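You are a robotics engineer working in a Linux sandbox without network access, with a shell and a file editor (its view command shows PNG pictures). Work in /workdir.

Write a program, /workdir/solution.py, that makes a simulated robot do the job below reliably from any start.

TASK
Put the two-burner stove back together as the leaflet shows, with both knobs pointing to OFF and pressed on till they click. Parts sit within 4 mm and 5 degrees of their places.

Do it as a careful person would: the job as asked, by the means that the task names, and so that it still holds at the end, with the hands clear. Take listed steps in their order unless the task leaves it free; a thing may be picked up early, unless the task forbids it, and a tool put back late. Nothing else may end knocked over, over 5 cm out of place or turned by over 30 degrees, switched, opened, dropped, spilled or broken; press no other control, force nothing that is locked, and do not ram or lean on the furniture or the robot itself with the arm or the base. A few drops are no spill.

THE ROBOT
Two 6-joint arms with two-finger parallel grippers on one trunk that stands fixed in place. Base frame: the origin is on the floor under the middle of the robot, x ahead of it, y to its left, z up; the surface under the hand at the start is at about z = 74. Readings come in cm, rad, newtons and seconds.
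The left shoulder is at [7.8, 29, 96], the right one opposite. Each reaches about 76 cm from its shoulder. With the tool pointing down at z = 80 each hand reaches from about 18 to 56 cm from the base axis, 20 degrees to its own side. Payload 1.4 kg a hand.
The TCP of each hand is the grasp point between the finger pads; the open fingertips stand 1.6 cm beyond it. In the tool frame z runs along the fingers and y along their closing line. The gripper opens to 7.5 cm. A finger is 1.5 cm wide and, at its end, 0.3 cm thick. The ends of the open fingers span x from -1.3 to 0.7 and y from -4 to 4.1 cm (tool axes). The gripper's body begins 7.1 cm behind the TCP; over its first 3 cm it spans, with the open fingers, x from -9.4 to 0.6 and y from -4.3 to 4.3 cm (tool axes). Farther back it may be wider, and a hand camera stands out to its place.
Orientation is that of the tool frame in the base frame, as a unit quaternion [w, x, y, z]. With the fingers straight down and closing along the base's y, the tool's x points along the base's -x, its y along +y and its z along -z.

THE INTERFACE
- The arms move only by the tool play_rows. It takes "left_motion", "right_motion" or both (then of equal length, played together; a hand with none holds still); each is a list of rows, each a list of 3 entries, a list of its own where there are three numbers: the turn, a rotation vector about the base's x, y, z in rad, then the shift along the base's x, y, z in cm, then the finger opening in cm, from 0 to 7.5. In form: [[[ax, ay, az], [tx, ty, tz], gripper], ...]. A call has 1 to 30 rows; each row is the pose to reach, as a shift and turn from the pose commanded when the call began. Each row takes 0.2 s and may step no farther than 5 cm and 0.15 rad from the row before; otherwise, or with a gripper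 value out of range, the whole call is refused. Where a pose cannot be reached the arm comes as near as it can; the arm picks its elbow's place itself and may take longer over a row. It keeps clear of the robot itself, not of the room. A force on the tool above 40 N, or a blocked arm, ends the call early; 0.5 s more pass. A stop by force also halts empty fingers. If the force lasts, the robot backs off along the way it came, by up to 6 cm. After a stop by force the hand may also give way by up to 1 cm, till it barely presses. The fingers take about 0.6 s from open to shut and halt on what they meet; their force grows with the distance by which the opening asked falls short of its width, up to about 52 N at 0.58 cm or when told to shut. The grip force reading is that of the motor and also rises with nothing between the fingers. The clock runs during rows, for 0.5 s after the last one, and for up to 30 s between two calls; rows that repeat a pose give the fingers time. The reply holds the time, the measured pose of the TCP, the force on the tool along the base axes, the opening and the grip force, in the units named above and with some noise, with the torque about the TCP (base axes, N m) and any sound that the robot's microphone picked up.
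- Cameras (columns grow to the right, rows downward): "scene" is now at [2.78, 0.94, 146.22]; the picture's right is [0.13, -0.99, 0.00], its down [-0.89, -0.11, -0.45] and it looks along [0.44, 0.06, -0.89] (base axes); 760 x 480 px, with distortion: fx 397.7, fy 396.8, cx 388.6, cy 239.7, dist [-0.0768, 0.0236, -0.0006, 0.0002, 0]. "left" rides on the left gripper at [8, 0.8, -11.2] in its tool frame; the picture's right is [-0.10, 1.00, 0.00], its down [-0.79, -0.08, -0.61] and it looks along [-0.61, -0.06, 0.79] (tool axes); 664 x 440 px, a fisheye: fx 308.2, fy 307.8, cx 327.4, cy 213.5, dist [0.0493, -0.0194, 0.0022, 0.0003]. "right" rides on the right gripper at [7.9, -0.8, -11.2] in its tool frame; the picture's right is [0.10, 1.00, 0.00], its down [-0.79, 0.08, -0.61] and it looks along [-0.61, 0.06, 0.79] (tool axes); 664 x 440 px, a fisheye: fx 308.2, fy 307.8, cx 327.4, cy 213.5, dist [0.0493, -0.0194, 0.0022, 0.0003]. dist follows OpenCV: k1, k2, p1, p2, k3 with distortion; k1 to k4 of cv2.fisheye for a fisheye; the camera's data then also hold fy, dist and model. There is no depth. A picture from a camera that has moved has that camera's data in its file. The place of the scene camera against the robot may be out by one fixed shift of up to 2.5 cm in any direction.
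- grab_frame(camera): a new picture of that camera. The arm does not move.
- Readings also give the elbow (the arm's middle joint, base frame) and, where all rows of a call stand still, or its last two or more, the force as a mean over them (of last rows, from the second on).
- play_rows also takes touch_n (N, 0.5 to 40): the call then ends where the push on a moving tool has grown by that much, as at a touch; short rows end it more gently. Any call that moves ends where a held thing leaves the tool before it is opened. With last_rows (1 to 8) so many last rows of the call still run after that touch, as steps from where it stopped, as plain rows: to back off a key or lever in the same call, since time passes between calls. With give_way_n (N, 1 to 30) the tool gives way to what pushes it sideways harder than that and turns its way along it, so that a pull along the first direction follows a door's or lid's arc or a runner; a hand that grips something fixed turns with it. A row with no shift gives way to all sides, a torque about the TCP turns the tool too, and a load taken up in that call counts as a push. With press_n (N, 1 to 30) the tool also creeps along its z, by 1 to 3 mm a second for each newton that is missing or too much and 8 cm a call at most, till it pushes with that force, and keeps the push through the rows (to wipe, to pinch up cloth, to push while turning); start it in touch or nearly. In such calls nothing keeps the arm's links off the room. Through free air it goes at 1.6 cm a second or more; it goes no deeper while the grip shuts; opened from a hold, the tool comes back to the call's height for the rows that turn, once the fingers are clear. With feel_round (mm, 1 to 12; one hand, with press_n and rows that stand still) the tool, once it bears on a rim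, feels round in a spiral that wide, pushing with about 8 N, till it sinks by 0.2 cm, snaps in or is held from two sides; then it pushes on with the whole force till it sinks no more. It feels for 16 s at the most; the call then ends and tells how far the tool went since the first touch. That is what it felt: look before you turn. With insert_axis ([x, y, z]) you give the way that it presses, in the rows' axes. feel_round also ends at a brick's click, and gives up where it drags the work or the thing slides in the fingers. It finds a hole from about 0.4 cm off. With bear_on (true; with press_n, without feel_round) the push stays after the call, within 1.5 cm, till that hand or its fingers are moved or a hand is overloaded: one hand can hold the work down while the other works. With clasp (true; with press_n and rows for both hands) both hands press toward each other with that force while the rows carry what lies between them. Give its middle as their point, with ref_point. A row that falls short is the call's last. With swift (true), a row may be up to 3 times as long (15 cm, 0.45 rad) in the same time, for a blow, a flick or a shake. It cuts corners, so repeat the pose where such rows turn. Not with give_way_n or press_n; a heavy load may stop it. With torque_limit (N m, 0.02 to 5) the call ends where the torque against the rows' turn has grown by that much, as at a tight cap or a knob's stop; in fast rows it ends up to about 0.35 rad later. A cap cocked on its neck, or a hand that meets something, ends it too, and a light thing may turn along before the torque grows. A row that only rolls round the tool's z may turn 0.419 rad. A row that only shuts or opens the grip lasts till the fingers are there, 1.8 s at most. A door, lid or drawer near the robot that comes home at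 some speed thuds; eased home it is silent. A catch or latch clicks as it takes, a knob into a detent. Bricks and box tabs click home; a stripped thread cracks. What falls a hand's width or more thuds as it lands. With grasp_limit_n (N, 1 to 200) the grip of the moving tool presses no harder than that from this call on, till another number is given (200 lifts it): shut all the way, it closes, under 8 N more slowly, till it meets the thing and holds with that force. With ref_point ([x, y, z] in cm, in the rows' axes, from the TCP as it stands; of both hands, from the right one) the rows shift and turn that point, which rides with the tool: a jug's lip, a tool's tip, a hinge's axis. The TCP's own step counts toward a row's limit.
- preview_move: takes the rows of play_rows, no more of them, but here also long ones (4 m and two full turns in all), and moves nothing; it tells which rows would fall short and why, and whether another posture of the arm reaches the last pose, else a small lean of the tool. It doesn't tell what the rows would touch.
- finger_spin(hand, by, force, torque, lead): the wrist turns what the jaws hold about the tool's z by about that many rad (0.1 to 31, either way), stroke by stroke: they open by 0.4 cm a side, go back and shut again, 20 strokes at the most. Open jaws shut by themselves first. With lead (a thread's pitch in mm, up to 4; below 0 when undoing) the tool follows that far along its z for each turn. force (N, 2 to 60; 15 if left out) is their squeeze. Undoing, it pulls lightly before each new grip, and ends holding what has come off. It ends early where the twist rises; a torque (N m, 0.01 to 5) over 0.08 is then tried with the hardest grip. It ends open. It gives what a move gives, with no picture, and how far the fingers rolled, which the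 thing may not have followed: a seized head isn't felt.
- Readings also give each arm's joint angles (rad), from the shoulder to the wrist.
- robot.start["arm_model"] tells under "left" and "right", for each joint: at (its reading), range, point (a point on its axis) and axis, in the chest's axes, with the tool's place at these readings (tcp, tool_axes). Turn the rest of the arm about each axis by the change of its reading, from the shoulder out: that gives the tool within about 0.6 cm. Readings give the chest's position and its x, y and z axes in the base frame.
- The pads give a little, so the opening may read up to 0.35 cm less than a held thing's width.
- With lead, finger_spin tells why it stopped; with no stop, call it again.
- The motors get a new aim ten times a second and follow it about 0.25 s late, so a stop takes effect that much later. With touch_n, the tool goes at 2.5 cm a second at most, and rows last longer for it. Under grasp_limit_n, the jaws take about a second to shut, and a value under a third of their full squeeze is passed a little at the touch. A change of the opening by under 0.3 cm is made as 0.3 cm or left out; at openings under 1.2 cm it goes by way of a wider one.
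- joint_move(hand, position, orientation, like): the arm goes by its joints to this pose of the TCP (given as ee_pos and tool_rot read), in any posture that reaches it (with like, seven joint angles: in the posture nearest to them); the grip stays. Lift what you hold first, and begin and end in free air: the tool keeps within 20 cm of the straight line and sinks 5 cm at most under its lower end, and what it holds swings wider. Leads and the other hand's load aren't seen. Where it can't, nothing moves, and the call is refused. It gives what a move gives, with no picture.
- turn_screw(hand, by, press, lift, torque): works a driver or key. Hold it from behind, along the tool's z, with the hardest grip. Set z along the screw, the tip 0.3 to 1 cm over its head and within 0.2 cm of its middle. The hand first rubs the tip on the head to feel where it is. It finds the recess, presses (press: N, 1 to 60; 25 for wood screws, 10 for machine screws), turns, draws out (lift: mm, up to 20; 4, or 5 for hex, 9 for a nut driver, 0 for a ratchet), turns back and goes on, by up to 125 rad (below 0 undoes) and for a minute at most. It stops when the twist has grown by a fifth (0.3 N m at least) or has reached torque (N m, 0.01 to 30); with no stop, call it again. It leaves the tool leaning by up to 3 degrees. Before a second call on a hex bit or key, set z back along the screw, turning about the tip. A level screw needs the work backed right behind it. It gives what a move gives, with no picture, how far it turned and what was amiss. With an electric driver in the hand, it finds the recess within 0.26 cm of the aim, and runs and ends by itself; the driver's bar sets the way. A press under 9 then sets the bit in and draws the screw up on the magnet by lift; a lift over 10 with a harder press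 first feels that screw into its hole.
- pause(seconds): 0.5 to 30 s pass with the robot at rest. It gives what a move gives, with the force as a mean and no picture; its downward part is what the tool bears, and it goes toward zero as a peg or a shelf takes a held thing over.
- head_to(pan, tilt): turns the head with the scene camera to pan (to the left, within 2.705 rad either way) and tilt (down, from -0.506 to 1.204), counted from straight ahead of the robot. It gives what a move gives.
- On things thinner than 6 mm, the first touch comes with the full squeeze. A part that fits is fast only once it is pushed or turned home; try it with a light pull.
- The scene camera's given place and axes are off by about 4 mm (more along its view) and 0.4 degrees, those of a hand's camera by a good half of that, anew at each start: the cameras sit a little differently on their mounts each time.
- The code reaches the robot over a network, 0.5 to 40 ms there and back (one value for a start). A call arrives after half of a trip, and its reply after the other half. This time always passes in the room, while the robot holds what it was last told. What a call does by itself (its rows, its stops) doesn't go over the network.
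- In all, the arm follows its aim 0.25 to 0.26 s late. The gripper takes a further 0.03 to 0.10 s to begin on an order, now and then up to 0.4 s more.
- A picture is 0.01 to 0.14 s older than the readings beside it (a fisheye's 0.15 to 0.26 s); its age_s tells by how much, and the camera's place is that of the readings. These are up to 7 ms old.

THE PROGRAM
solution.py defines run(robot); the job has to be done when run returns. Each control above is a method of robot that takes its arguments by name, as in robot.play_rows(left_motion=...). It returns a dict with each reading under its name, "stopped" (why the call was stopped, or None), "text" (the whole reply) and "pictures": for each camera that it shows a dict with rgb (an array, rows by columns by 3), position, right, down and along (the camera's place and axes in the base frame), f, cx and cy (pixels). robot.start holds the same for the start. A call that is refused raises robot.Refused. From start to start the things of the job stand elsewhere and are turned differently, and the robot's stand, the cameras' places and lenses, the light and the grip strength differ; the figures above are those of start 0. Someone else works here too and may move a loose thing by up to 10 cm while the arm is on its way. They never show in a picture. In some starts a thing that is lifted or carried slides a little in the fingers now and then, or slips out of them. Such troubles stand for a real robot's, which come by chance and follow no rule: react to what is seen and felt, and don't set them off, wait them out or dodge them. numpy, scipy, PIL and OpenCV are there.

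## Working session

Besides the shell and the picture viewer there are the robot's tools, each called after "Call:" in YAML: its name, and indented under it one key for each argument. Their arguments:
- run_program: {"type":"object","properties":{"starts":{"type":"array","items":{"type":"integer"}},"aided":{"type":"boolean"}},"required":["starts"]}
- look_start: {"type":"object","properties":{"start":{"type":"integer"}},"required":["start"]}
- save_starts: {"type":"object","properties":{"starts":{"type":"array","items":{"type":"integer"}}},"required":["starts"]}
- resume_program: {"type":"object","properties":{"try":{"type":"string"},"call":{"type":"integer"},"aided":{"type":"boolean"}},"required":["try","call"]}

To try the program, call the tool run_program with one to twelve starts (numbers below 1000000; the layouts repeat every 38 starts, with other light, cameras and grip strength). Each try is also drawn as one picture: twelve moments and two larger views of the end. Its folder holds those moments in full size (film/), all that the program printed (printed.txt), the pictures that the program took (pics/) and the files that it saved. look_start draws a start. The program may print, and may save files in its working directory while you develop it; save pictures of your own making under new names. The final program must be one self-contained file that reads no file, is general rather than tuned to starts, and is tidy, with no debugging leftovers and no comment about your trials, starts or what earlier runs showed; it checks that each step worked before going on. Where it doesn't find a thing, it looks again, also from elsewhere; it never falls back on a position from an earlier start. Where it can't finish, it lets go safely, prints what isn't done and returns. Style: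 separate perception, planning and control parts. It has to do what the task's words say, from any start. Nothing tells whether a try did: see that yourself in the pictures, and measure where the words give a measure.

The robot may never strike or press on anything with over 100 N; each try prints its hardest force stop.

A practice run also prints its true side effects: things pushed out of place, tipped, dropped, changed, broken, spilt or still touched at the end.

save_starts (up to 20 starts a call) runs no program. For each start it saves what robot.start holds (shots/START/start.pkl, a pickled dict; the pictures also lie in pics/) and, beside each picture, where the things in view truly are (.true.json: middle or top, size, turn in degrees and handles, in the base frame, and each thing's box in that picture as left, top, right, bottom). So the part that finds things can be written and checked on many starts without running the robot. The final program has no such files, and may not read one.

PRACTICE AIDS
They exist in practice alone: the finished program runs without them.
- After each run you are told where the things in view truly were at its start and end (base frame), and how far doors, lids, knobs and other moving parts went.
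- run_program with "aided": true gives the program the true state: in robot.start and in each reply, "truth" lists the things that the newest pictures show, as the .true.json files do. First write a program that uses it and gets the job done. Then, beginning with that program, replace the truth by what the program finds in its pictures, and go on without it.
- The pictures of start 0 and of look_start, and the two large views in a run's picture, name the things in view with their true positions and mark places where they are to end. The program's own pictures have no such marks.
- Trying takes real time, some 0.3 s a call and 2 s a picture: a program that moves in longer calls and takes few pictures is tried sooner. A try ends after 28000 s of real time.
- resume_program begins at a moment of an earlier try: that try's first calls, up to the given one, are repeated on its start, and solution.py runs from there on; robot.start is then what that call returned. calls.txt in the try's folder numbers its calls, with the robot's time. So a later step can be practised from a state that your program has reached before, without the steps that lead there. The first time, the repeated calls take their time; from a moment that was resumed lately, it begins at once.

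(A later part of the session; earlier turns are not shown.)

```bash
cd /workdir/dev; cat src/3_arm.py src/4_plan.py
```

```text
# ======================================================================================
# Planning: the arm
# ======================================================================================

SHOULDER_OFFSET, UPPER_ARM, FOREARM, ELBOW_BEND, WRIST, HAND, HAND_OFFSET = 2.0, 26.4, 25.22, 0.2406, 7.4, 16.65, 4.35
JOINT_LOW = np.array([-2.583, -1.536, ELBOW_BEND, -1.536, 0.035, -2.059])
JOINT_HIGH = np.array([2.583, 2.059, 3.054, 1.536, 3.107, 2.059])


def arm_base(hand):
    return np.array([6.0, 30.0 * SIDE[hand], 96.0])


def bearing(hand, point):
    offset = point[:2] - arm_base(hand)[:2]
    return np.arctan2(offset[1], offset[0])


def tool_rotation(yaw, tilt=0.0, roll=0.0):
    """Fingers down, then tilted forward about their closing line, then yawed; roll is about the fingers."""
    return turn(UP * yaw) @ turn(-ACROSS * tilt) @ np.diag([-1.0, 1, -1]) @ turn(UP * roll)


def solve_arm(hand, tool):
    """The joint angles for a tool pose, and each joint's axis and a point on it."""
    x, z = tool[:3, 0], tool[:3, 2]
    wrist = tool[:3, 3] - HAND * z - HAND_OFFSET * x
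    swing = bearing(hand, wrist)
    out, normal = np.array([np.cos(swing), np.sin(swing), 0]), np.array([-np.sin(swing), np.cos(swing), 0])
    pitch = np.arctan2(z @ out, z[2]) % (2 * np.pi)
    link = out * np.sin(pitch) + UP * np.cos(pitch)
    shoulder, forearm_end = arm_base(hand) + SHOULDER_OFFSET * out, wrist - WRIST * link
    span = forearm_end - shoulder
    bend = np.arccos(np.clip((span @ span - UPPER_ARM ** 2 - FOREARM ** 2) / (2 * UPPER_ARM * FOREARM), -1, 1))
    lift = np.arctan2(span @ out, span[2]) - np.arctan2(FOREARM * np.sin(bend), UPPER_ARM + FOREARM * np.cos(bend))
    elbow, hinge = shoulder + UPPER_ARM * (out * np.sin(lift) + UP * np.cos(lift)), np.cross(normal, link)
    angles = np.array([swing, lift, bend + ELBOW_BEND, pitch - lift - bend - ELBOW_BEND,
                       np.pi / 2 + np.arcsin(np.clip(z @ normal, -1, 1)),
                       np.arctan2(x @ np.cross(z, hinge), x @ hinge)])
    return (angles, np.array([UP, normal, normal, normal, -hinge, z]),
            np.array([arm_base(hand), shoulder, elbow, forearm_end, wrist, wrist]))


def joint_margin(hand, tool):
    """How far the joint nearest to its limit is from it; not above 0 where the pose is out of reach."""
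    angles = solve_arm(hand, tool)[0]
    return min((angles - JOINT_LOW).min(), (JOINT_HIGH - angles).min())


class Calibration:
    """Relates the pose that an arm reads to the pose where its tool truly is.

    The unknowns are six joint offsets, a turn and a shift of the tool on the wrist, and a shift
    of the whole arm against the room as the scene camera has measured it.
    """
    PRIOR = np.r_[np.full(6, 1.3 * DEG), np.full(3, 2 * DEG), np.full(3, 0.5), np.full(3, 1.5)]
    PLAY = np.r_[np.full(3, 0.35 * DEG), np.full(3, 0.12)]

    def __init__(self, hand):
        self.hand, self.errors, self.samples = hand, np.zeros(15), []

    def influence(self, reading):
        _, axes, points = solve_arm(self.hand, reading)
        result = np.zeros((6, 15))
        result[:, :6] = np.c_[axes, np.cross(axes, reading[:3, 3] - points)].T
        result[:3, 6:9] = result[3:, 9:12] = reading[:3, :3]
        result[3:, 12:] = np.eye(3)
        return result

    def true_pose(self, reading):
        return nudged(reading, self.influence(reading) @ self.errors)

    def reading_for(self, true):
        reading = true
        for _ in range(3):
            reading = nudged(true, -self.influence(reading) @ self.errors)
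        return reading

    def learn(self, reading, true, covariance):
        self.samples.append((self.influence(reading), gap(reading, true), inv(covariance + np.diag(self.PLAY ** 2))))
        information = np.diag(self.PRIOR ** -2) + sum(j.T @ w @ j for j, _, w in self.samples)
        self.errors = np.linalg.solve(information, sum(j.T @ w @ miss for j, miss, w in self.samples))


# ======================================================================================
# Planning: grasps, routes and paths
# ======================================================================================

TILTS = np.array([0, 8, 15, 21, 27, 32, 36, 40, 43]) * DEG
LOOK_HEIGHT = 6.0


@dataclass(eq=False)
class Grasp:
    tool: np.ndarray            # the tool's pose in the part's frame
    width: float                # between the pads while they hold
    opening: float              # on the way in and out
    way_out: np.ndarray         # a shift, in the part's frame, that takes the open fingers clear
    cost: float

    @property
    def clear(self):
        return pose(self.way_out) @ self.tool

    @property
    def lift(self):
        """How far the lower finger raises the part as it shuts."""
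        return self.tool[:3, 1] * np.sign(np.round(self.tool[2, 1], 3)) * (self.opening - self.width) / 2


def pinch(shape, point, tip_height, yaw, width, opening, tilt):
    """From above: the pads meet at a point, with the fingers' lowest corner at tip_height."""
    rotation, above = tool_rotation(yaw, tilt), point[2] - tip_height
    behind = above * np.tan(tilt)
    before = min(above / max(np.tan(tilt), 1e-6), (Fingers.NEAR - Fingers.FAR) * np.cos(tilt))
    corner = point - UP * above - turn(UP * yaw)[:, 0] * (before - behind) / 2
    return Grasp(pose(corner - rotation @ (Fingers.NEAR, 0, Fingers.TIP), rotation), width, opening,
                 UP * (shape.height - tip_height + 0.9), (tilt / (25 * DEG)) ** 2)


def rim_pinch(lower_tip, slant, roll, width, opening, cost):
    """Aslant toward the part's middle, with one finger under its rim and the other over it."""
    rotation = tool_rotation(0, slant, roll)
    upward = np.array([np.cos(slant), 0, np.sin(slant)])
    return Grasp(pose(lower_tip + upward * opening / 2 - rotation[:, 2] * Fingers.TIP, rotation), width, opening,
                 -2.6 * rotation[:, 2], cost)


def grasps_for(shape):
    if shape is PAN:
        return [rim_pinch((-6.15, 0, 0.35), 56 * DEG, roll, 0.4, 1.5, 0) for roll in (np.pi / 2, -np.pi / 2)]
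    if shape is SUPPORT:
        ways = [((-4.1, 0, 4.75), 3.9, 0, 0.45, 2.5)]
    elif shape is KNOB:
        ways = [((0, 0, 1.6), 0.95, yaw, 1.06, 2.8) for yaw in (0, np.pi)]
    else:
        middle = (shape.band_bottom + shape.height) / 2 - 0.1
        ways = [((0, 0, middle), shape.band_bottom - 0.2, 0, 2 * shape.radius, min(2 * shape.radius + 1.6, 7.5))]
    return [pinch(shape, *way, tilt) for way, tilt in product(ways, TILTS)]


def gripper_points(opening):
    """Points on the outside of the fingers, the gripper's body and the camera, in the tool's frame."""
    depth, thickness = np.array(Fingers.THICKNESS + ((-7.0, 2.45),))[::-1].T
    points = [(x, sign * (opening / 2 + share * np.interp(z, depth, thickness)), z)
              for z in (Fingers.TIP, 1.0, 0.2, -1.0, -2.4, -3.8, -5.4, -7.0)
              for x in np.linspace(Fingers.NEAR, Fingers.FAR - Fingers.FLARE * (Fingers.TIP - z), 3)
              for sign, share in product((1, -1), (0, 1))]
    points += product(np.linspace(-9.4, 0.6, 5), np.linspace(-4.3, 4.3, 5), (-7.1, -10.1))
    points += product((5.8, 8.0, 10.2), (-3, 0, 3), (-9.3, -13.4))
    return np.array(points)


def underside_points(shape):
    reach = shape.radius * (1.42 if shape is SUPPORT else 1)
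    return np.vstack([circle(0, reach * share, step=2)[:, :3] for share in (1, 0.6, 0.2)])


def clearance(points, obstacles):
    """About the least distance from points to any obstacle; negative if one lies inside."""
    least, middle = np.inf, points.mean(0)
    for shape, frame in obstacles:
        if shape is LEAFLET or norm((frame[:3, 3] - middle)[:2]) < 1.5 * shape.radius + 20:
            local = carried(inv(frame), points)
            least = min(least, min(solid.distance(local).min() for solid in shape.solids))
    return least


def yaw_choices(shape, frame):
    """The poses that a part may be taken to have because it looks the same in each."""
    step = shape.period or 15 * DEG
    return [frame @ upright((0, 0, 0), yaw) for yaw in np.arange(0, 2 * np.pi - 0.01, step)]


@dataclass
class Leg:
    """One carry: a hand takes the part as it lies at source and sets it down at target."""
    hand: str
    grasp: Grasp
    source: np.ndarray
    target: np.ndarray
    cost: float
    final: bool = False


class Planner:
    def __init__(self, world, calibrations):
        self.world, self.calibrations = world, calibrations

    def obstacles(self, without):
        return self.world.things(without) + self.world.fixtures

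    def reach_cost(self, hand, tool):
        """Rises as the arm nears a joint's limit or twists its wrist; infinite out of reach."""
        angles = solve_arm(hand, self.calibrations[hand].reading_for(tool))[0]
        room = np.minimum(angles - JOINT_LOW, JOINT_HIGH - angles)
        if room.min() < 0.08:
            return np.inf
        return 0.25 * angles[5] ** 2 + ((np.maximum(0.5 - room, 0) / 0.3) ** 2).sum()

    def best_stance(self, hand, part, grasp, frame):
        """The cheapest way to hold a part that stands at frame with this grasp, as (cost, part's pose)."""
        obstacles, points = self.obstacles(part), gripper_points(grasp.opening)
        options = [(self.reach_cost(hand, choice @ grasp.tool), choice) for choice in yaw_choices(part.shape, frame)]
        best = (np.inf, None)
        for cost, choice in sorted(options, key=lambda option: option[0]):
            if cost >= best[0]:
                break
            tool = choice @ grasp.tool
            placed = carried(tool, points)
            room = clearance(placed, [thing for thing in obstacles if not self.bears(thing, frame)])
            room = min(room, (placed[:, 2] - frame[2, 3])[points[:, 2] < -7].min() - 0.5)
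            if room > 0.1:
                cost += (max(1.0 - room, 0) / 0.5) ** 2 + self.reach_cost(hand, raised(tool, LOOK_HEIGHT)) / 4
                best = min(best, (cost, choice), key=lambda option: option[0])
        return best

    def bears(self, thing, frame):
        """Whether a thing belongs to the stack that a part at frame rests on, which the grasps allow for."""
        shape, place = thing
        return shape not in (STOVE, PAN, TRAY) and norm((place - frame)[:2, 3]) < 1

    def best_leg(self, part, source, target, stances):
        def stance(hand, grasp, frame):
            key = hand, grasp, frame.tobytes()
            if key not in stances:
                stances[key] = self.best_stance(hand, part, grasp, frame)
            return stances[key]
        best = Leg(None, None, None, None, np.inf)
        for hand, grasp in product(SIDE, stances.setdefault("grasps", grasps_for(part.shape))):
            if grasp.cost < best.cost:
                taking, start = stance(hand, grasp, source)
                if grasp.cost + taking < best.cost:
                    setting, end = stance(hand, grasp, target)
                    if grasp.cost + taking + setting < best.cost:
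                        best = Leg(hand, grasp, start, end, grasp.cost + taking + setting)
        return best

    def resting_places(self, part):
        """Free places on the stove's top where a part can be set down and taken anew."""
        spots = [(-2, 0), (4, 0), (-9, 12), (-9, -12), (-9, 18), (-9, -18)]
        places = [self.world.stove @ upright((x, y, 0), yaw) for x, y in spots
                  for yaw in (np.arange(4) * np.pi / 2 if part.shape is KNOB else [0])]
        return [place for place in places
                if clearance(carried(raised(place, 0.5), underside_points(part.shape)), self.obstacles(part)) > 0.4]

    def next_leg(self, part):
        """The first carry of the cheapest route to the part's seat, or None if there is no route."""
        stances, goal = {}, self.world.stove @ self.world.place_for(part)
        best = self.best_leg(part, part.pose, goal, stances)
        best.final, total = True, best.cost
        detour = 4.0
        for place in self.resting_places(part) if total > detour else []:
            first = self.best_leg(part, part.pose, place, stances)
            if first.cost + detour < total:
                cost = first.cost + detour + self.best_leg(part, place, goal, stances).cost
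                if cost < total:
                    best, total = first, cost
        return best if total < np.inf else None

    def path(self, hand, start, end, points, without):
        """Tool poses that lead up, across and down from start to end, as low as is safe; None if none do."""
        obstacles, lowest = self.obstacles(without), max(start[2, 3], end[2, 3])
        for height in np.arange(lowest, max(lowest, 103) + 0.1, 1.5):
            across = sweep(hand, raised(start, height - start[2, 3]), raised(end, height - end[2, 3]))
            if all(clearance(carried(tool, points), obstacles) > 1.3 for tool in across):
                return across + [end]
        return None


def sweep(hand, start, end):
    """Poses from start to end along an arc round the arm's base, which keeps them within reach."""
    def coordinates(tool):
        swing, offset = bearing(hand, tool[:3, 3]), tool[:3, 3] - arm_base(hand)
        upended = tool[:3, :3] @ tool_rotation(0).T
        yaw = yaw_of(upended)
        return np.r_[swing, norm(offset[:2]), offset[2], wrapped(yaw - swing), turn_of(turn(-UP * yaw) @ upended)]
    first, last = coordinates(start), coordinates(end)
    count = int(max(norm(gap(start, end)[3:]) / 2.5, np.abs(last - first)[3:].max() / 0.15)) + 2
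    return [pose(arm_base(hand) + (radius * np.cos(swing), radius * np.sin(swing), height),
                 turn(UP * (swing + yaw)) @ turn(lean) @ tool_rotation(0))
            for swing, radius, height, yaw, *lean in np.linspace(first, last, count)]
```

```bash
cd /workdir/dev; cat src/5_control.py src/6_task.py; cat tail.py build.sh exp1.py mont.py data.py
```

```text
# ======================================================================================
# Control
# ======================================================================================

class Link:
    """Calls the robot and keeps its newest readings."""

    def __init__(self, robot):
        self.robot, self.readings = robot, robot.start

    def call(self, name, **arguments):
        reply = getattr(self.robot, name)(**arguments)
        if "left_ee_pos" in reply:
            self.readings = reply
        return reply

    def view(self, camera):
        return View(self.call("grab_frame", camera=camera)["pictures"][camera])


class Arm:
    """Moves one tool to poses in the room and takes pictures with its camera."""
    ROW_SHIFT, ROW_TURN, ROWS = 3.0, 0.13, 30

    def __init__(self, link, hand):
        self.link, self.hand = link, hand
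        self.calibration = Calibration(hand)
        self.mount_error = np.eye(4)
        self.aim, self.opening = self.reading, min(self.width, 7.5)

    @property
    def reading(self):
        w, x, y, z = self.link.readings[self.hand + "_tool_rot"]
        return pose(self.link.readings[self.hand + "_ee_pos"], Rotation.from_quat([x, y, z, w]).as_matrix())

    @property
    def tool(self):
        return self.calibration.true_pose(self.reading)

    @property
    def width(self):
        return self.link.readings[self.hand + "_gripper_width"]

    def play(self, aims, pace=1.0, **options):
        """Lead the aim through poses as the arm reads them. Returns why it stopped early, or None."""
        rows, last = [], self.aim
        for aim in aims:
            step = gap(last, aim)
            count = int(max(norm(step[:3]) / self.ROW_TURN, norm(step[3:]) / self.ROW_SHIFT) / pace) + 1
            rows += [nudged(last, step * (index + 1) / count) for index in range(count)]
            last = aim
        for first in range(0, len(rows), self.ROWS):
            batch = rows[first:first + self.ROWS]
            motion = [[step[:3].tolist(), step[3:].tolist(), float(self.opening)]
                      for step in (gap(self.aim, row) for row in batch)]
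            reply = self.link.call("play_rows", **{self.hand + "_motion": motion}, **options)
            if reply["stopped"] or "out of reach" in reply["text"]:
                self.aim = self.reading
                return reply["stopped"] or "out of reach"
            self.aim = batch[-1]
        return None

    def follow(self, tools, **options):
        return self.play([self.calibration.reading_for(tool) for tool in tools], **options)

    def shift_to(self, tool, **options):
        """Move by what is missing from a pose, which keeps the allowance made for the joints' softness."""
        return self.play([nudged(self.aim, gap(self.reading, self.calibration.reading_for(tool)))], **options)

    def settle(self, tool, tolerance=0.05):
        for _ in range(4):
            miss = gap(self.tool, tool)
            if norm(miss[3:5]) < tolerance and abs(miss[5]) < 2 * tolerance and norm(miss[:3]) < 0.7 * DEG:
                break
            stop = self.shift_to(tool)
            if stop:
                return stop
        return None

    def grip(self, opening, **options):
        self.opening = float(np.clip(opening, 0, 7.5))
        return self.play([self.aim], **options)

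    def look(self, calibrate_mount=False):
        """A picture from the hand, placed in the room as well as the calibration allows."""
        self.link.call("pause", seconds=0.5)        # the picture is older than the readings
        view, fingers = self.link.view(self.hand), Fingers(self.width)
        view.camera = inv(self.reading) @ view.camera
        if calibrate_mount:
            sighting = fit(view, alone(fingers), np.eye(4), spread(0.15, 0.15, 0.2, 0.2), pivot=view.eye)
            if sighting.score > 0.7:
                self.mount_error = inv(sighting.pose)
        view.camera = self.mount_error @ view.camera
        for hull in fingers.hulls():
            view.leave_out(hull)
        view.camera = self.tool @ view.camera
        return view


# ======================================================================================
# The task
# ======================================================================================

class Unfinished(Exception):
    pass


def facing_like(shape, frame, wanted):
    """A part's pose, turned about its own axis as near to a wanted yaw as its symmetry allows."""
    miss = wrapped(yaw_of(wanted) - yaw_of(frame))
    return frame @ upright((0, 0, 0), miss - (wrapped(miss, shape.period) if shape.period else 0))


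def levelled(frame):
    return upright(frame[:3, 3], yaw_of(frame))


class Job:
    def __init__(self, robot):
        self.link = Link(robot)
        self.arms = {hand: Arm(self.link, hand) for hand in SIDE}
        self.world = self.planner = self.working = None

    def run(self):
        for arm in self.arms.values():
            self.park(arm)
        self.map_table()
        for hand in SIDE:
            self.calibrate(self.take_turn(hand))
        for part in self.world.parts:
            self.install(part)
        self.take_turn(None)

    # ---- getting about

    def park(self, arm):
        """Lift a hand and swing it aside, out of the other's way and the scene camera's view."""
        spot = np.array([14, 50 * SIDE[arm.hand], 99])
        start = raised(arm.reading, max(94 - arm.reading[2, 3], 0))
        arm.play(sweep(arm.hand, start, pose(spot, tool_rotation(bearing(arm.hand, spot)))))

    def take_turn(self, hand):
        if self.working not in (None, hand):
            self.park(self.arms[self.working])
        self.working = hand
        return self.arms.get(hand)

    def travel(self, arm, end, part=None, held=None):
        points = gripper_points(arm.opening)
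        if held is not None:
            points = np.vstack([points, carried(held, underside_points(part.shape))])
        tools = self.planner.path(arm.hand, arm.tool, end, points, part if held is not None else None)
        if tools is None:
            raise Unfinished("no clear way for the hand")
        stop = arm.follow(tools, pace=1.0 if held is None else 0.7)
        note("  travel", end[:3, 3], "top", tools[-2][2, 3], gap(end, arm.tool) * KK, stop)
        return stop

    # ---- looking

    def scene_view(self, pan):
        self.link.call("head_to", pan=pan, tilt=1.0)
        return self.link.view("scene")

    def map_table(self):
        for pan in (0.0, 0.25, -0.25):
            view = self.scene_view(pan)
            stove = find_stove_from_above(view)
            if stove.score > 0.5:
                break
        else:
            raise Unfinished("the stove isn't in sight")
        world = self.world = World(levelled(stove.pose))
        view.camera = world.stove @ inv(stove.pose) @ view.camera
        for sign in SIDE.values():
            tray = search(view, TRAY, world.stove[2, 3] - STOVE.HEIGHT, world.stove[:2, 3] + (3, 43 * sign), (14, 10),
                          np.arange(-16, 17, 2) * DEG, spread(0.2, 3, 1, 0.1), 0.35, 2, world.things())[0]
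            if tray.score > 0.5:
                world.fixtures.append((TRAY, levelled(tray.pose)))
        world.fixtures.append((LEAFLET, find_leaflet(view, world.stove).pose))
        survey(view, world, world.parts)
        self.planner = Planner(world, {hand: arm.calibration for hand, arm in self.arms.items()})
        for part in world.parts:
            note(part.name, None if part.pose is None else part.pose[:3, 3])

    def find_from_above(self, part):
        self.take_turn(None)
        for pan in (0.0, 0.5, -0.5):
            view = self.scene_view(pan)
            stove = fit(view, self.world.assembly(), self.world.stove, spread(0.4, 0.4, 0.5, 0.5))
            if stove.score > 0.4:
                view.camera = self.world.stove @ inv(stove.pose) @ view.camera
            survey(view, self.world, [part])
            if part.pose is not None:
                return
        raise Unfinished(f"the {part.name} isn't in sight")

    def calibrate(self, arm):
        """Look at the stove from several postures to learn where the hand truly is."""
        sign, world = SIDE[arm.hand], self.world
        for x, y, height, yaw, tilt in ((-8, 12, 14, -15, 0), (-5, 6, 11, -10, 20), (-6, 16, 11, -75, 0), (-8, 6, 11, 25, 0)):
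            spot = carried(world.stove, (x, sign * y, height))
            tools = [pose(spot + back * (arm_base(arm.hand) - spot) * (1, 1, 0), tool_rotation(sign * yaw * DEG, tilt * DEG))
                     for back in (0, 0.1, 0.2, 0.3)]
            self.travel(arm, min(tools, key=lambda tool: round(min(self.planner.reach_cost(arm.hand, tool), 99) / 2)))
            view = arm.look(calibrate_mount=not arm.calibration.samples)
            stove = find_stove_from_hand(view, world.stove)
            stove = fit(view, alone(STOVE), stove.pose, spread(3, 3, 2, 2), pivot=arm.tool[:3, 3], reaches=(3, 2))
            note("calibrate", arm.hand, stove.score, gap(arm.tool, world.stove @ inv(stove.pose) @ arm.tool) * KK)
            if stove.score > 0.55:
                arm.calibration.learn(arm.reading, world.stove @ inv(stove.pose) @ arm.tool, stove.covariance)
        if len(arm.calibration.samples) < 2:
            raise Unfinished(f"the {arm.hand} hand's camera doesn't find the stove")

    # ---- one part

    def install(self, part):
        for _ in range(3):
            if part.pose is None:
                self.find_from_above(part)
            leg = self.planner.next_leg(part)
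            if leg is None:
                raise Unfinished(f"the {part.name} is out of reach")
            note("==", part.name, leg.hand, "final" if leg.final else "rest", "cost", leg.cost, "tilt",
                 np.arccos(-leg.grasp.tool[2, 2]) / DEG, "yaws", yaw_of(leg.source) / DEG, yaw_of(leg.target) / DEG)
            arm = self.take_turn(leg.hand)
            held = self.pick(arm, part, leg)
            if held is not None:
                self.put(arm, part, leg, held)
            if part.seated:
                return
        raise Unfinished(f"the {part.name} won't go into its place")

    def pick(self, arm, part, leg):
        """Take a part. Returns its pose in the tool's frame, or None if the hand is empty."""
        shape, grasp, world = part.shape, leg.grasp, self.world
        arm.opening = grasp.opening
        self.travel(arm, raised(leg.source @ grasp.clear, 4))
        expected, part.pose = part.pose, find_part(arm.look(), world, part)
        if part.pose is None or norm((part.pose - expected)[:2, 3]) > 1.5:
            return None

        def stance():
            frame = part.pose if lean_of(part.pose) > 4 * DEG else levelled(part.pose)
            return facing_like(shape, frame, leg.source)
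        arm.follow([stance() @ grasp.clear])
        seen = follow_part(arm.look(), shape, part.pose, world.things(without=part))
        if seen is None:
            return None
        part.pose = seen
        tool = stance() @ grasp.tool
        note("  at hover", gap(stance() @ grasp.clear, arm.tool) * KK)
        arm.settle(stance() @ grasp.clear, 0.1)
        stop = arm.shift_to(tool, touch_n=12)
        note("  down", gap(tool, arm.tool) * KK, stop)
        arm.grip(0)
        note("  width", arm.width, grasp.width, self.link.readings[arm.hand + "_finger_force"])
        held = inv(grasp.tool) @ pose(grasp.lift)
        if abs(arm.width - grasp.width) > 0.6:
            arm.grip(grasp.opening)
            arm.follow([raised(tool, LOOK_HEIGHT)])
            return None
        part.pose = None
        stop = arm.follow([raised(tool, 2.0)], pace=0.4)
        view = arm.look()
        seen = follow_part(view, shape, arm.tool @ held, lean=5, pivot=arm.tool[:3, 3])
        note("  lifted", stop, arm.width)
        if stop:
            return None
        return held if seen is None else inv(arm.tool) @ seen

    def put(self, arm, part, leg, held):
        shape, world = part.shape, self.world
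        local = inv(world.stove) @ leg.target
        hover = (part.plunge if leg.final else 0.5) + 0.6
        self.travel(arm, raised(leg.target @ inv(held), hover + 1.0), part, held)
        for attempt in range(5):
            view = arm.look()
            seen = follow_part(view, shape, arm.tool @ held, lean=5, pivot=arm.tool[:3, 3])
            if seen is not None:
                held = inv(arm.tool) @ seen
            stove = follow_stove(view, world, [(shape, arm.tool @ held)])
            goal = (world.stove if stove is None else stove.pose) @ local
            miss = gap(arm.tool @ held, raised(goal, hover))
            note("  servo", miss * KK)
            if norm(miss[3:5]) < 0.1 and abs(miss[5]) < 0.4 and norm(miss[:3]) < 2 * DEG:
                break
            arm.settle(raised(goal, hover) @ inv(held))
        tool = goal @ inv(held)
        stop = arm.shift_to(raised(tool, 0.05 + leg.grasp.lift[2]), touch_n=10)
        note("  down", gap(tool, arm.tool) * KK, stop, self.link.readings[arm.hand + "_contact_force"])
        if shape is KNOB and leg.final:
            stop = arm.play([arm.aim] * 10, press_n=20, insert_axis=[0, 0, -1])
            note("  pressed", gap(tool, arm.tool) * KK, stop, self.link.readings["text"][-300:])
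        arm.grip(min(leg.grasp.opening, arm.width + 1.4))
        out = goal @ leg.grasp.way_out.tolist().__add__([0])
        arm.follow([pose(out[:3]) @ arm.tool, pose(out[:3] + 2 * UP) @ arm.tool], pace=0.5)
        view = arm.look()
        stove = follow_stove(view, world, [(shape, goal)])
        if stove is not None:
            view.camera = world.stove @ inv(stove.pose) @ view.camera
        part.pose = follow_part(view, shape, leg.target, lean=3)
        if part.pose is not None:
            miss = gap(leg.target, part.pose)
            part.seated = leg.final and norm(miss[3:5]) < 0.4
            note("  placed", inv(world.stove) @ part.pose[:, 3], part.seated)


def run(robot):
    job = Job(robot)
    try:
        job.run()
    except Unfinished as reason:
        print("Not done:", reason)

# ---------------- DEV TAIL ----------------
import pickle, traceback
KK = np.r_[[1 / DEG] * 3, 1, 1, 1]
np.set_printoptions(precision=2, suppress=True, linewidth=200)
_LOG, _OUT = [], []
def note(*a):
    _OUT.append(f"[{len(_LOG)},{sum(e[0]=='grab_frame' for e in _LOG)-1}] " + " ".join(f"{x:.2f}" if isinstance(x, (float, np.floating)) else str(x) for x in a))
class _Rec:
    def __init__(s, r): s.r = r; s.start = r.start; s.Refused = r.Refused
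    def __getattr__(s, n):
        def f(**k):
            r = getattr(s.r, n)(**k); _LOG.append((n, k, dict(r), None))
            extra = [l for l in r.get('text', '').split('\n') if any(w in l.lower() for w in ('sound', 'heard', 'click', 'thud', 'reach', 'slid', 'left the'))]
            extra = [l for l in extra if l != r.get('stopped')]
            if r.get('stopped') or extra: note('   !!', n, (r.get('stopped') or '').split(';')[0], extra)
            return r
        return f
_run = run
def run(robot):
    try: _run(_Rec(robot))
    except Exception: print(traceback.format_exc()[-1500:])
    finally:
        open('notes.txt', 'w').write('\n'.join(_OUT) + '\n'); pickle.dump(_LOG, open('log.pkl', 'wb'))
#!/bin/bash
# build.sh [extra dev files] : sources + dev tail (+ extras) -> solution.py and dev/sol.py
cd /workdir/dev; cat src/[0-9]_*.py tail.py > sol.py; cat sol.py "$@" > ../solution.py; python -c "import sys; sys.path.insert(0,'/workdir'); import solution"

def _exp(self):
    for arm in self.arms.values(): self.park(arm)
    self.map_table()
    arm = self.take_turn("left"); self.calibrate(arm)
    spot = carried(self.world.stove, (3, 12, 6)); T = pose(spot, tool_rotation(-25 * DEG, 8 * DEG))
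    self.travel(arm, raised(T, 2)); A = arm.calibration.reading_for(T)
    def meas(tag):
        s = follow_stove(arm.look(), self.world); _OUT.pop()
        true = self.world.stove @ inv(s.pose) @ arm.tool
        note(tag, "read-aim", gap(arm.aim, arm.reading) * KK, "true-model", gap(arm.tool, true) * KK, "true-T", gap(T, true) * KK)
    for d in ([0,0,2],[0,0,-2],[2,0,0],[-2,0,0],[0,2,0],[0,-2,0],[0,0,2]):
        arm.play([pose(d) @ A]); arm.play([A]); meas(str(d))
    for k in range(4):
        arm.play([pose([.1,0,0]) @ arm.aim]); meas("+x.1")
    for k in range(4):
        arm.play([pose([0,.1,0]) @ arm.aim]); meas("+y.1")
    self.travel(arm, raised(T, 6))
    self.calibrate(self.take_turn('right'))
    for part in self.world.parts: self.install(part)
    self.take_turn(None)
Job.run = _exp
import cv2,numpy as np,sys,glob,pickle
# usage: mont.py run cols scale crop(x0,y0,x1,y1|-) ids...   (ids = picture numbers as in notes.txt)
run,cols,sc,crop=sys.argv[1],int(sys.argv[2]),float(sys.argv[3]),sys.argv[4]
L=pickle.load(open(glob.glob(f'/workdir/runs/{run}*/log.pkl')[0],'rb'))
P=[(k['camera'],r['pictures'][k['camera']]['rgb']) for n,k,r,_ in L if n=='grab_frame']
ims=[]
for i in sys.argv[5:]:
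    cam,im=P[int(i)]; im=im[...,::-1]
    im=np.ascontiguousarray(im[::-1,::-1]) if cam!='scene' else cv2.resize(im,(664,440))
    if crop!='-':
        x0,y0,x1,y1=map(int,crop.split(',')); im=im[y0:y1,x0:x1]
    im=cv2.resize(im,None,fx=sc,fy=sc,interpolation=cv2.INTER_CUBIC if sc>1 else cv2.INTER_AREA)
    cv2.putText(im,i,(5,18),0,0.6,(0,255,255),2); ims.append(im)
while len(ims)%cols: ims.append(ims[0]*0)
cv2.imwrite('/tmp/a.png',np.vstack([np.hstack(ims[i:i+cols]) for i in range(0,len(ims),cols)]))
import pickle,glob,numpy as np,cv2
from sol import *
NAMES={'drip pan':PAN,'large burner cup':CUP['left'],'small burner cup':CUP['right'],'large flame ring':RING['left'],'small flame ring':RING['right'],'large burner cap':CAP['left'],'small burner cap':CAP['right'],'pan support':SUPPORT,'stove knob':KNOB}
def rpose(r,h):
    q=r[h+'_tool_rot']; return pose(r[h+'_ee_pos'],Rotation.from_quat([q[1],q[2],q[3],q[0]]).as_matrix())
def load(run):
    L=pickle.load(open(glob.glob(f'/workdir/runs/{run}*/log.pkl')[0],'rb')); out=[]; last=None
    for name,k,r,cmd in L:
        if 'left_ee_pos' in r: last=r
        if name=='grab_frame':
            v=View(r['pictures'][k['camera']]); v.rgb=r['pictures'][k['camera']]['rgb']; v.cam=k['camera']; v.read=last; v.truth=r.get('truth')
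            if v.cam!='scene': v.tool=rpose(last,v.cam); v.g=last[v.cam+'_gripper_width']
            out.append(v)
    return out
def tpose(t):
    if t['name']=='two-burner stove':
        T=upright(np.r_[t['centre'][:2],80.2],(t['yaw']+90)*DEG); return T@pose((-.9,0,0))
    return upright(np.r_[t['centre'][:2],t.get('foot_top_z',[t['centre'][2]-t.get('size',[0,0,0])[2]/2])[0]],(t.get('yaw',0)+90)*DEG)
def draw(v,bodies,T,sc=2,im=None,col=(255,0,255),blockers=()):
    if im is None: im=cv2.resize(v.rgb,None,fx=sc,fy=sc,interpolation=cv2.INTER_CUBIC)
    rows,_=visible_outline(v,T,bodies,blockers)
    for p in v.project(carried(T,rows[:,:3])): cv2.circle(im,tuple(((p+.5)*sc-.5).round().astype(int)),1,col,-1)
    return im
```

View /workdir/start0/pics/000_scene.png

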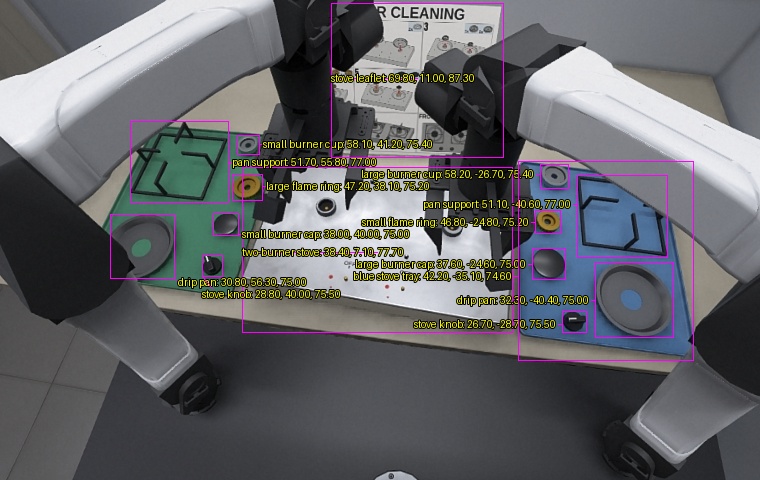

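```bash
cd /workdir; ls runs; cat runs/010*/notes.txt | cut -c1-220 | tail -70
```

```text
002_start2
004_start2
005_start10
006_start18
006_start9
007_start12
007_start15
007_start16
007_start20
007_start25
007_start4
007_start7
007_start8
008_start0
009_start0
010_start0
[81,22] calibrate right 0.80 [-1.13  0.26 -0.46 -0.01 -0.11  0.09]
[82,22]   travel [28.02  0.5  92.28] top 92.28 [-0.31  0.1   0.32  0.07 -0.09 -0.15] None
[84,23] calibrate right 0.79 [-0.1  -0.14 -0.13  0.18 -0.21 -0.07]
[84,23] == left drip pan left final cost 1.70 tilt 56.00 yaws 109.18 41.82
[87,23]   travel [32.74 46.25 82.83] top 100.06 [-0.3  -0.18 -0.09  0.14 -0.02  0.06] None
[89,24]   candidate left drip pan [29.91 55.36 75.57] 0.68 0.86
[92,25]   follow Pan [ 0.03  0.04 -0.01  0.01  0.01  0.02] 0.64 0.87
[92,25]   at hover [-0.37 -0.34  0.23 -0.08 -0.07 -0.01]
[94,25]   down [0.18 0.05 0.2  0.1  0.   0.05] None
[95,25]   width 0.46 0.40 51.70
[98,26]   follow Pan [-2.78 -2.55  1.23 -0.13 -0.14 -0.66] 0.72 0.79
[98,26]   lifted None 0.44
[100,26]   travel [34.74 12.84 85.73] top 85.73 [-0.93  0.69  0.38 -0.04  0.02 -0.42] None
[102,27]   follow Pan [-0.58  0.2   0.03  0.07  0.06 -0.09] 0.59 0.80
[102,27]   stove [ 0.03  0.47 -0.22 -0.18 -0.36 -0.1 ] 0.71 0.16
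[102,27]   servo [ 1.53 -0.42 -0.63 -0.11 -0.45 -0.47]
[108,28]   follow Pan [-0.02  0.07 -0.07  0.01 -0.01  0.01] 0.63 0.80
[108,28]   stove [-0.04  0.52 -0.37 -0.26 -0.46 -0.07] 0.72 0.15
[108,28]   servo [-0.17 -0.04 -0.01 -0.1   0.03 -0.01]
[114,29]   follow Pan [ 0.    0.05 -0.02  0.   -0.   -0.02] 0.63 0.80
[114,29]   stove [ 0.02  0.46 -0.4  -0.28 -0.46 -0.12] 0.68 0.16
[114,29]   servo [-0.23 -0.27  0.06  0.05 -0.13 -0.04]
[117,30]   follow Pan [ 0.06  0.15  0.15 -0.02  0.02 -0.01] 0.64 0.81
[117,30]   stove [ 0.02  0.51 -0.35 -0.28 -0.45 -0.12] 0.69 0.16
[117,30]   servo [-0.12 -0.15 -0.06  0.01 -0.04  0.02]
[118,30]   down [ 0.    0.15  0.13  0.07 -0.07  0.56] None [-0.5, -0.2, 1.7]
[122,31]   stove [-0.09  0.35 -0.25 -0.26 -0.37 -0.  ] 0.72 0.42
[122,31]   follow Pan [ 0.04 -0.22  0.    0.06 -0.07 -0.03] 0.53 0.84
[122,31]   placed [ 3.3  11.93 -0.03  1.  ] True
[122,31] == right drip pan right final cost 1.71 tilt 56.00 yaws -75.00 -18.18
[125,31]   travel [ 28.62 -32.66  82.83] top 100.04 [ 0.26  0.08  0.17 -0.12  0.12  0.24] None
[127,32]   candidate right drip pan [ 30.76 -41.41  75.49] 0.63 0.88
[130,33]   follow Pan [-0.04 -0.04  0.02  0.01  0.16 -0.  ] 0.59 0.87
[130,33]   at hover [ 0.07  0.3   0.19 -0.19 -0.1   0.06]
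[133,33]   down [ 0.09 -0.1  -0.18 -0.08 -0.02  0.1 ] None
[134,33]   width 0.42 0.40 52.30
[137,34]   follow Pan [ 6.91 -3.4  -0.04  0.04  0.24 -0.2 ] 0.28 0.81
[137,34]   lifted None 0.41
[138,34]   travel [31.87 -3.81 85.52] top 85.52 [ 0.78  0.28 -0.11  0.01  0.06 -0.11] None
[140,35]   follow Pan [ 1.13  7.56  0.85  0.01  0.1  -1.15] 0.56 0.77
[140,35]   stove [ 0.23  0.08  0.15 -0.56  0.28  0.16] 0.73 0.05
[140,35]   servo [-1.65 -7.77 -0.55 -0.54  0.12  0.44]
[146,36]   follow Pan [ 0.12  0.34  0.01  0.08 -0.02 -0.03] 0.50 0.78
[146,36]   stove [-0.11  0.03  0.35 -0.42  0.1  -0.07] 0.48 0.02
[146,36]   servo [-0.25 -0.08  0.15  0.07 -0.16 -0.18]
[152,37]   follow Pan [ 0.06  0.08 -0.1  -0.   -0.02 -0.02] 0.53 0.79
[152,37]   stove [-0.09  0.05  0.3  -0.39  0.04 -0.09] 0.47 0.02
[152,37]   servo [ 0.1  -0.14  0.05  0.03 -0.18 -0.02]
[158,38]   follow Pan [ 0.04  0.23  0.09 -0.04  0.03 -0.03] 0.52 0.77
[158,38]   stove [-0.08  0.05  0.24 -0.36  0.04 -0.08] 0.60 0.01
[158,38]   servo [ 0.19  0.02 -0.15  0.02 -0.08 -0.15]
[159,38]   down [-0.13 -0.66 -0.41  0.03 -0.11  1.07] None [-1.1, 0.0, 2.7]
[163,39]   stove [ 0.64  0.22  0.78 -0.52  0.38  0.22] 0.39 0.15
[163,39]   follow Pan [ 8.56  0.12 -0.02 -0.48  0.1   0.83] 0.44 0.83
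[167,40] survey right drip pan [39.51 -6.38] 0.07 [0.07]
[167,40] == right drip pan left final cost 3.37 tilt 56.00 yaws -104.76 -108.18
[169,40]   travel [41.87  2.57 88.63] top 100.02 [ 0.31 -0.21  0.26  0.1   0.09  0.14] None
[171,41]   candidate right drip pan [38.84 -6.59 81.74] 0.25 0.91
[171,41]   candidate right drip pan [ 33.42 -23.21  81.02] 0.23 1.00
[171,41]   candidate right drip pan [39.52 -8.38 81.34] 0.21 0.87
[171,41]   candidate right drip pan [ 33.89 -21.28  81.48] 0.20 1.00
[171,41]   candidate right drip pan [39.93 -5.45 81.34] 0.17 0.90
[175,42] survey right drip pan [39.51 -6.38] 0.07 [0.07]
[175,42] == right drip pan left final cost 3.37 tilt 56.00 yaws -104.68 -108.18
[177,42]   travel [41.85  2.57 88.63] top 100.04 [ 0.02 -0.43 -0.07 -0.13  0.06  0.26] None
[179,43]   candidate right drip pan [39.35 -8.27 81.24] 0.27 0.88
[179,43]   candidate right drip pan [38.62 -6.68 81.7 ] 0.25 0.91
[179,43]   candidate right drip pan [ 33.57 -21.39  81.52] 0.21 1.00
[179,43]   candidate right drip pan [39.45 -5.28 81.63] 0.16 0.90
[179,43]   candidate right drip pan [40.46 -5.78 81.14] 0.14 0.84
```

```bash
cd /workdir/dev; python mont.py 010 3 0.62 - 25 26 28 33 34 35 36 39 41
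```

```text
(no output)
```

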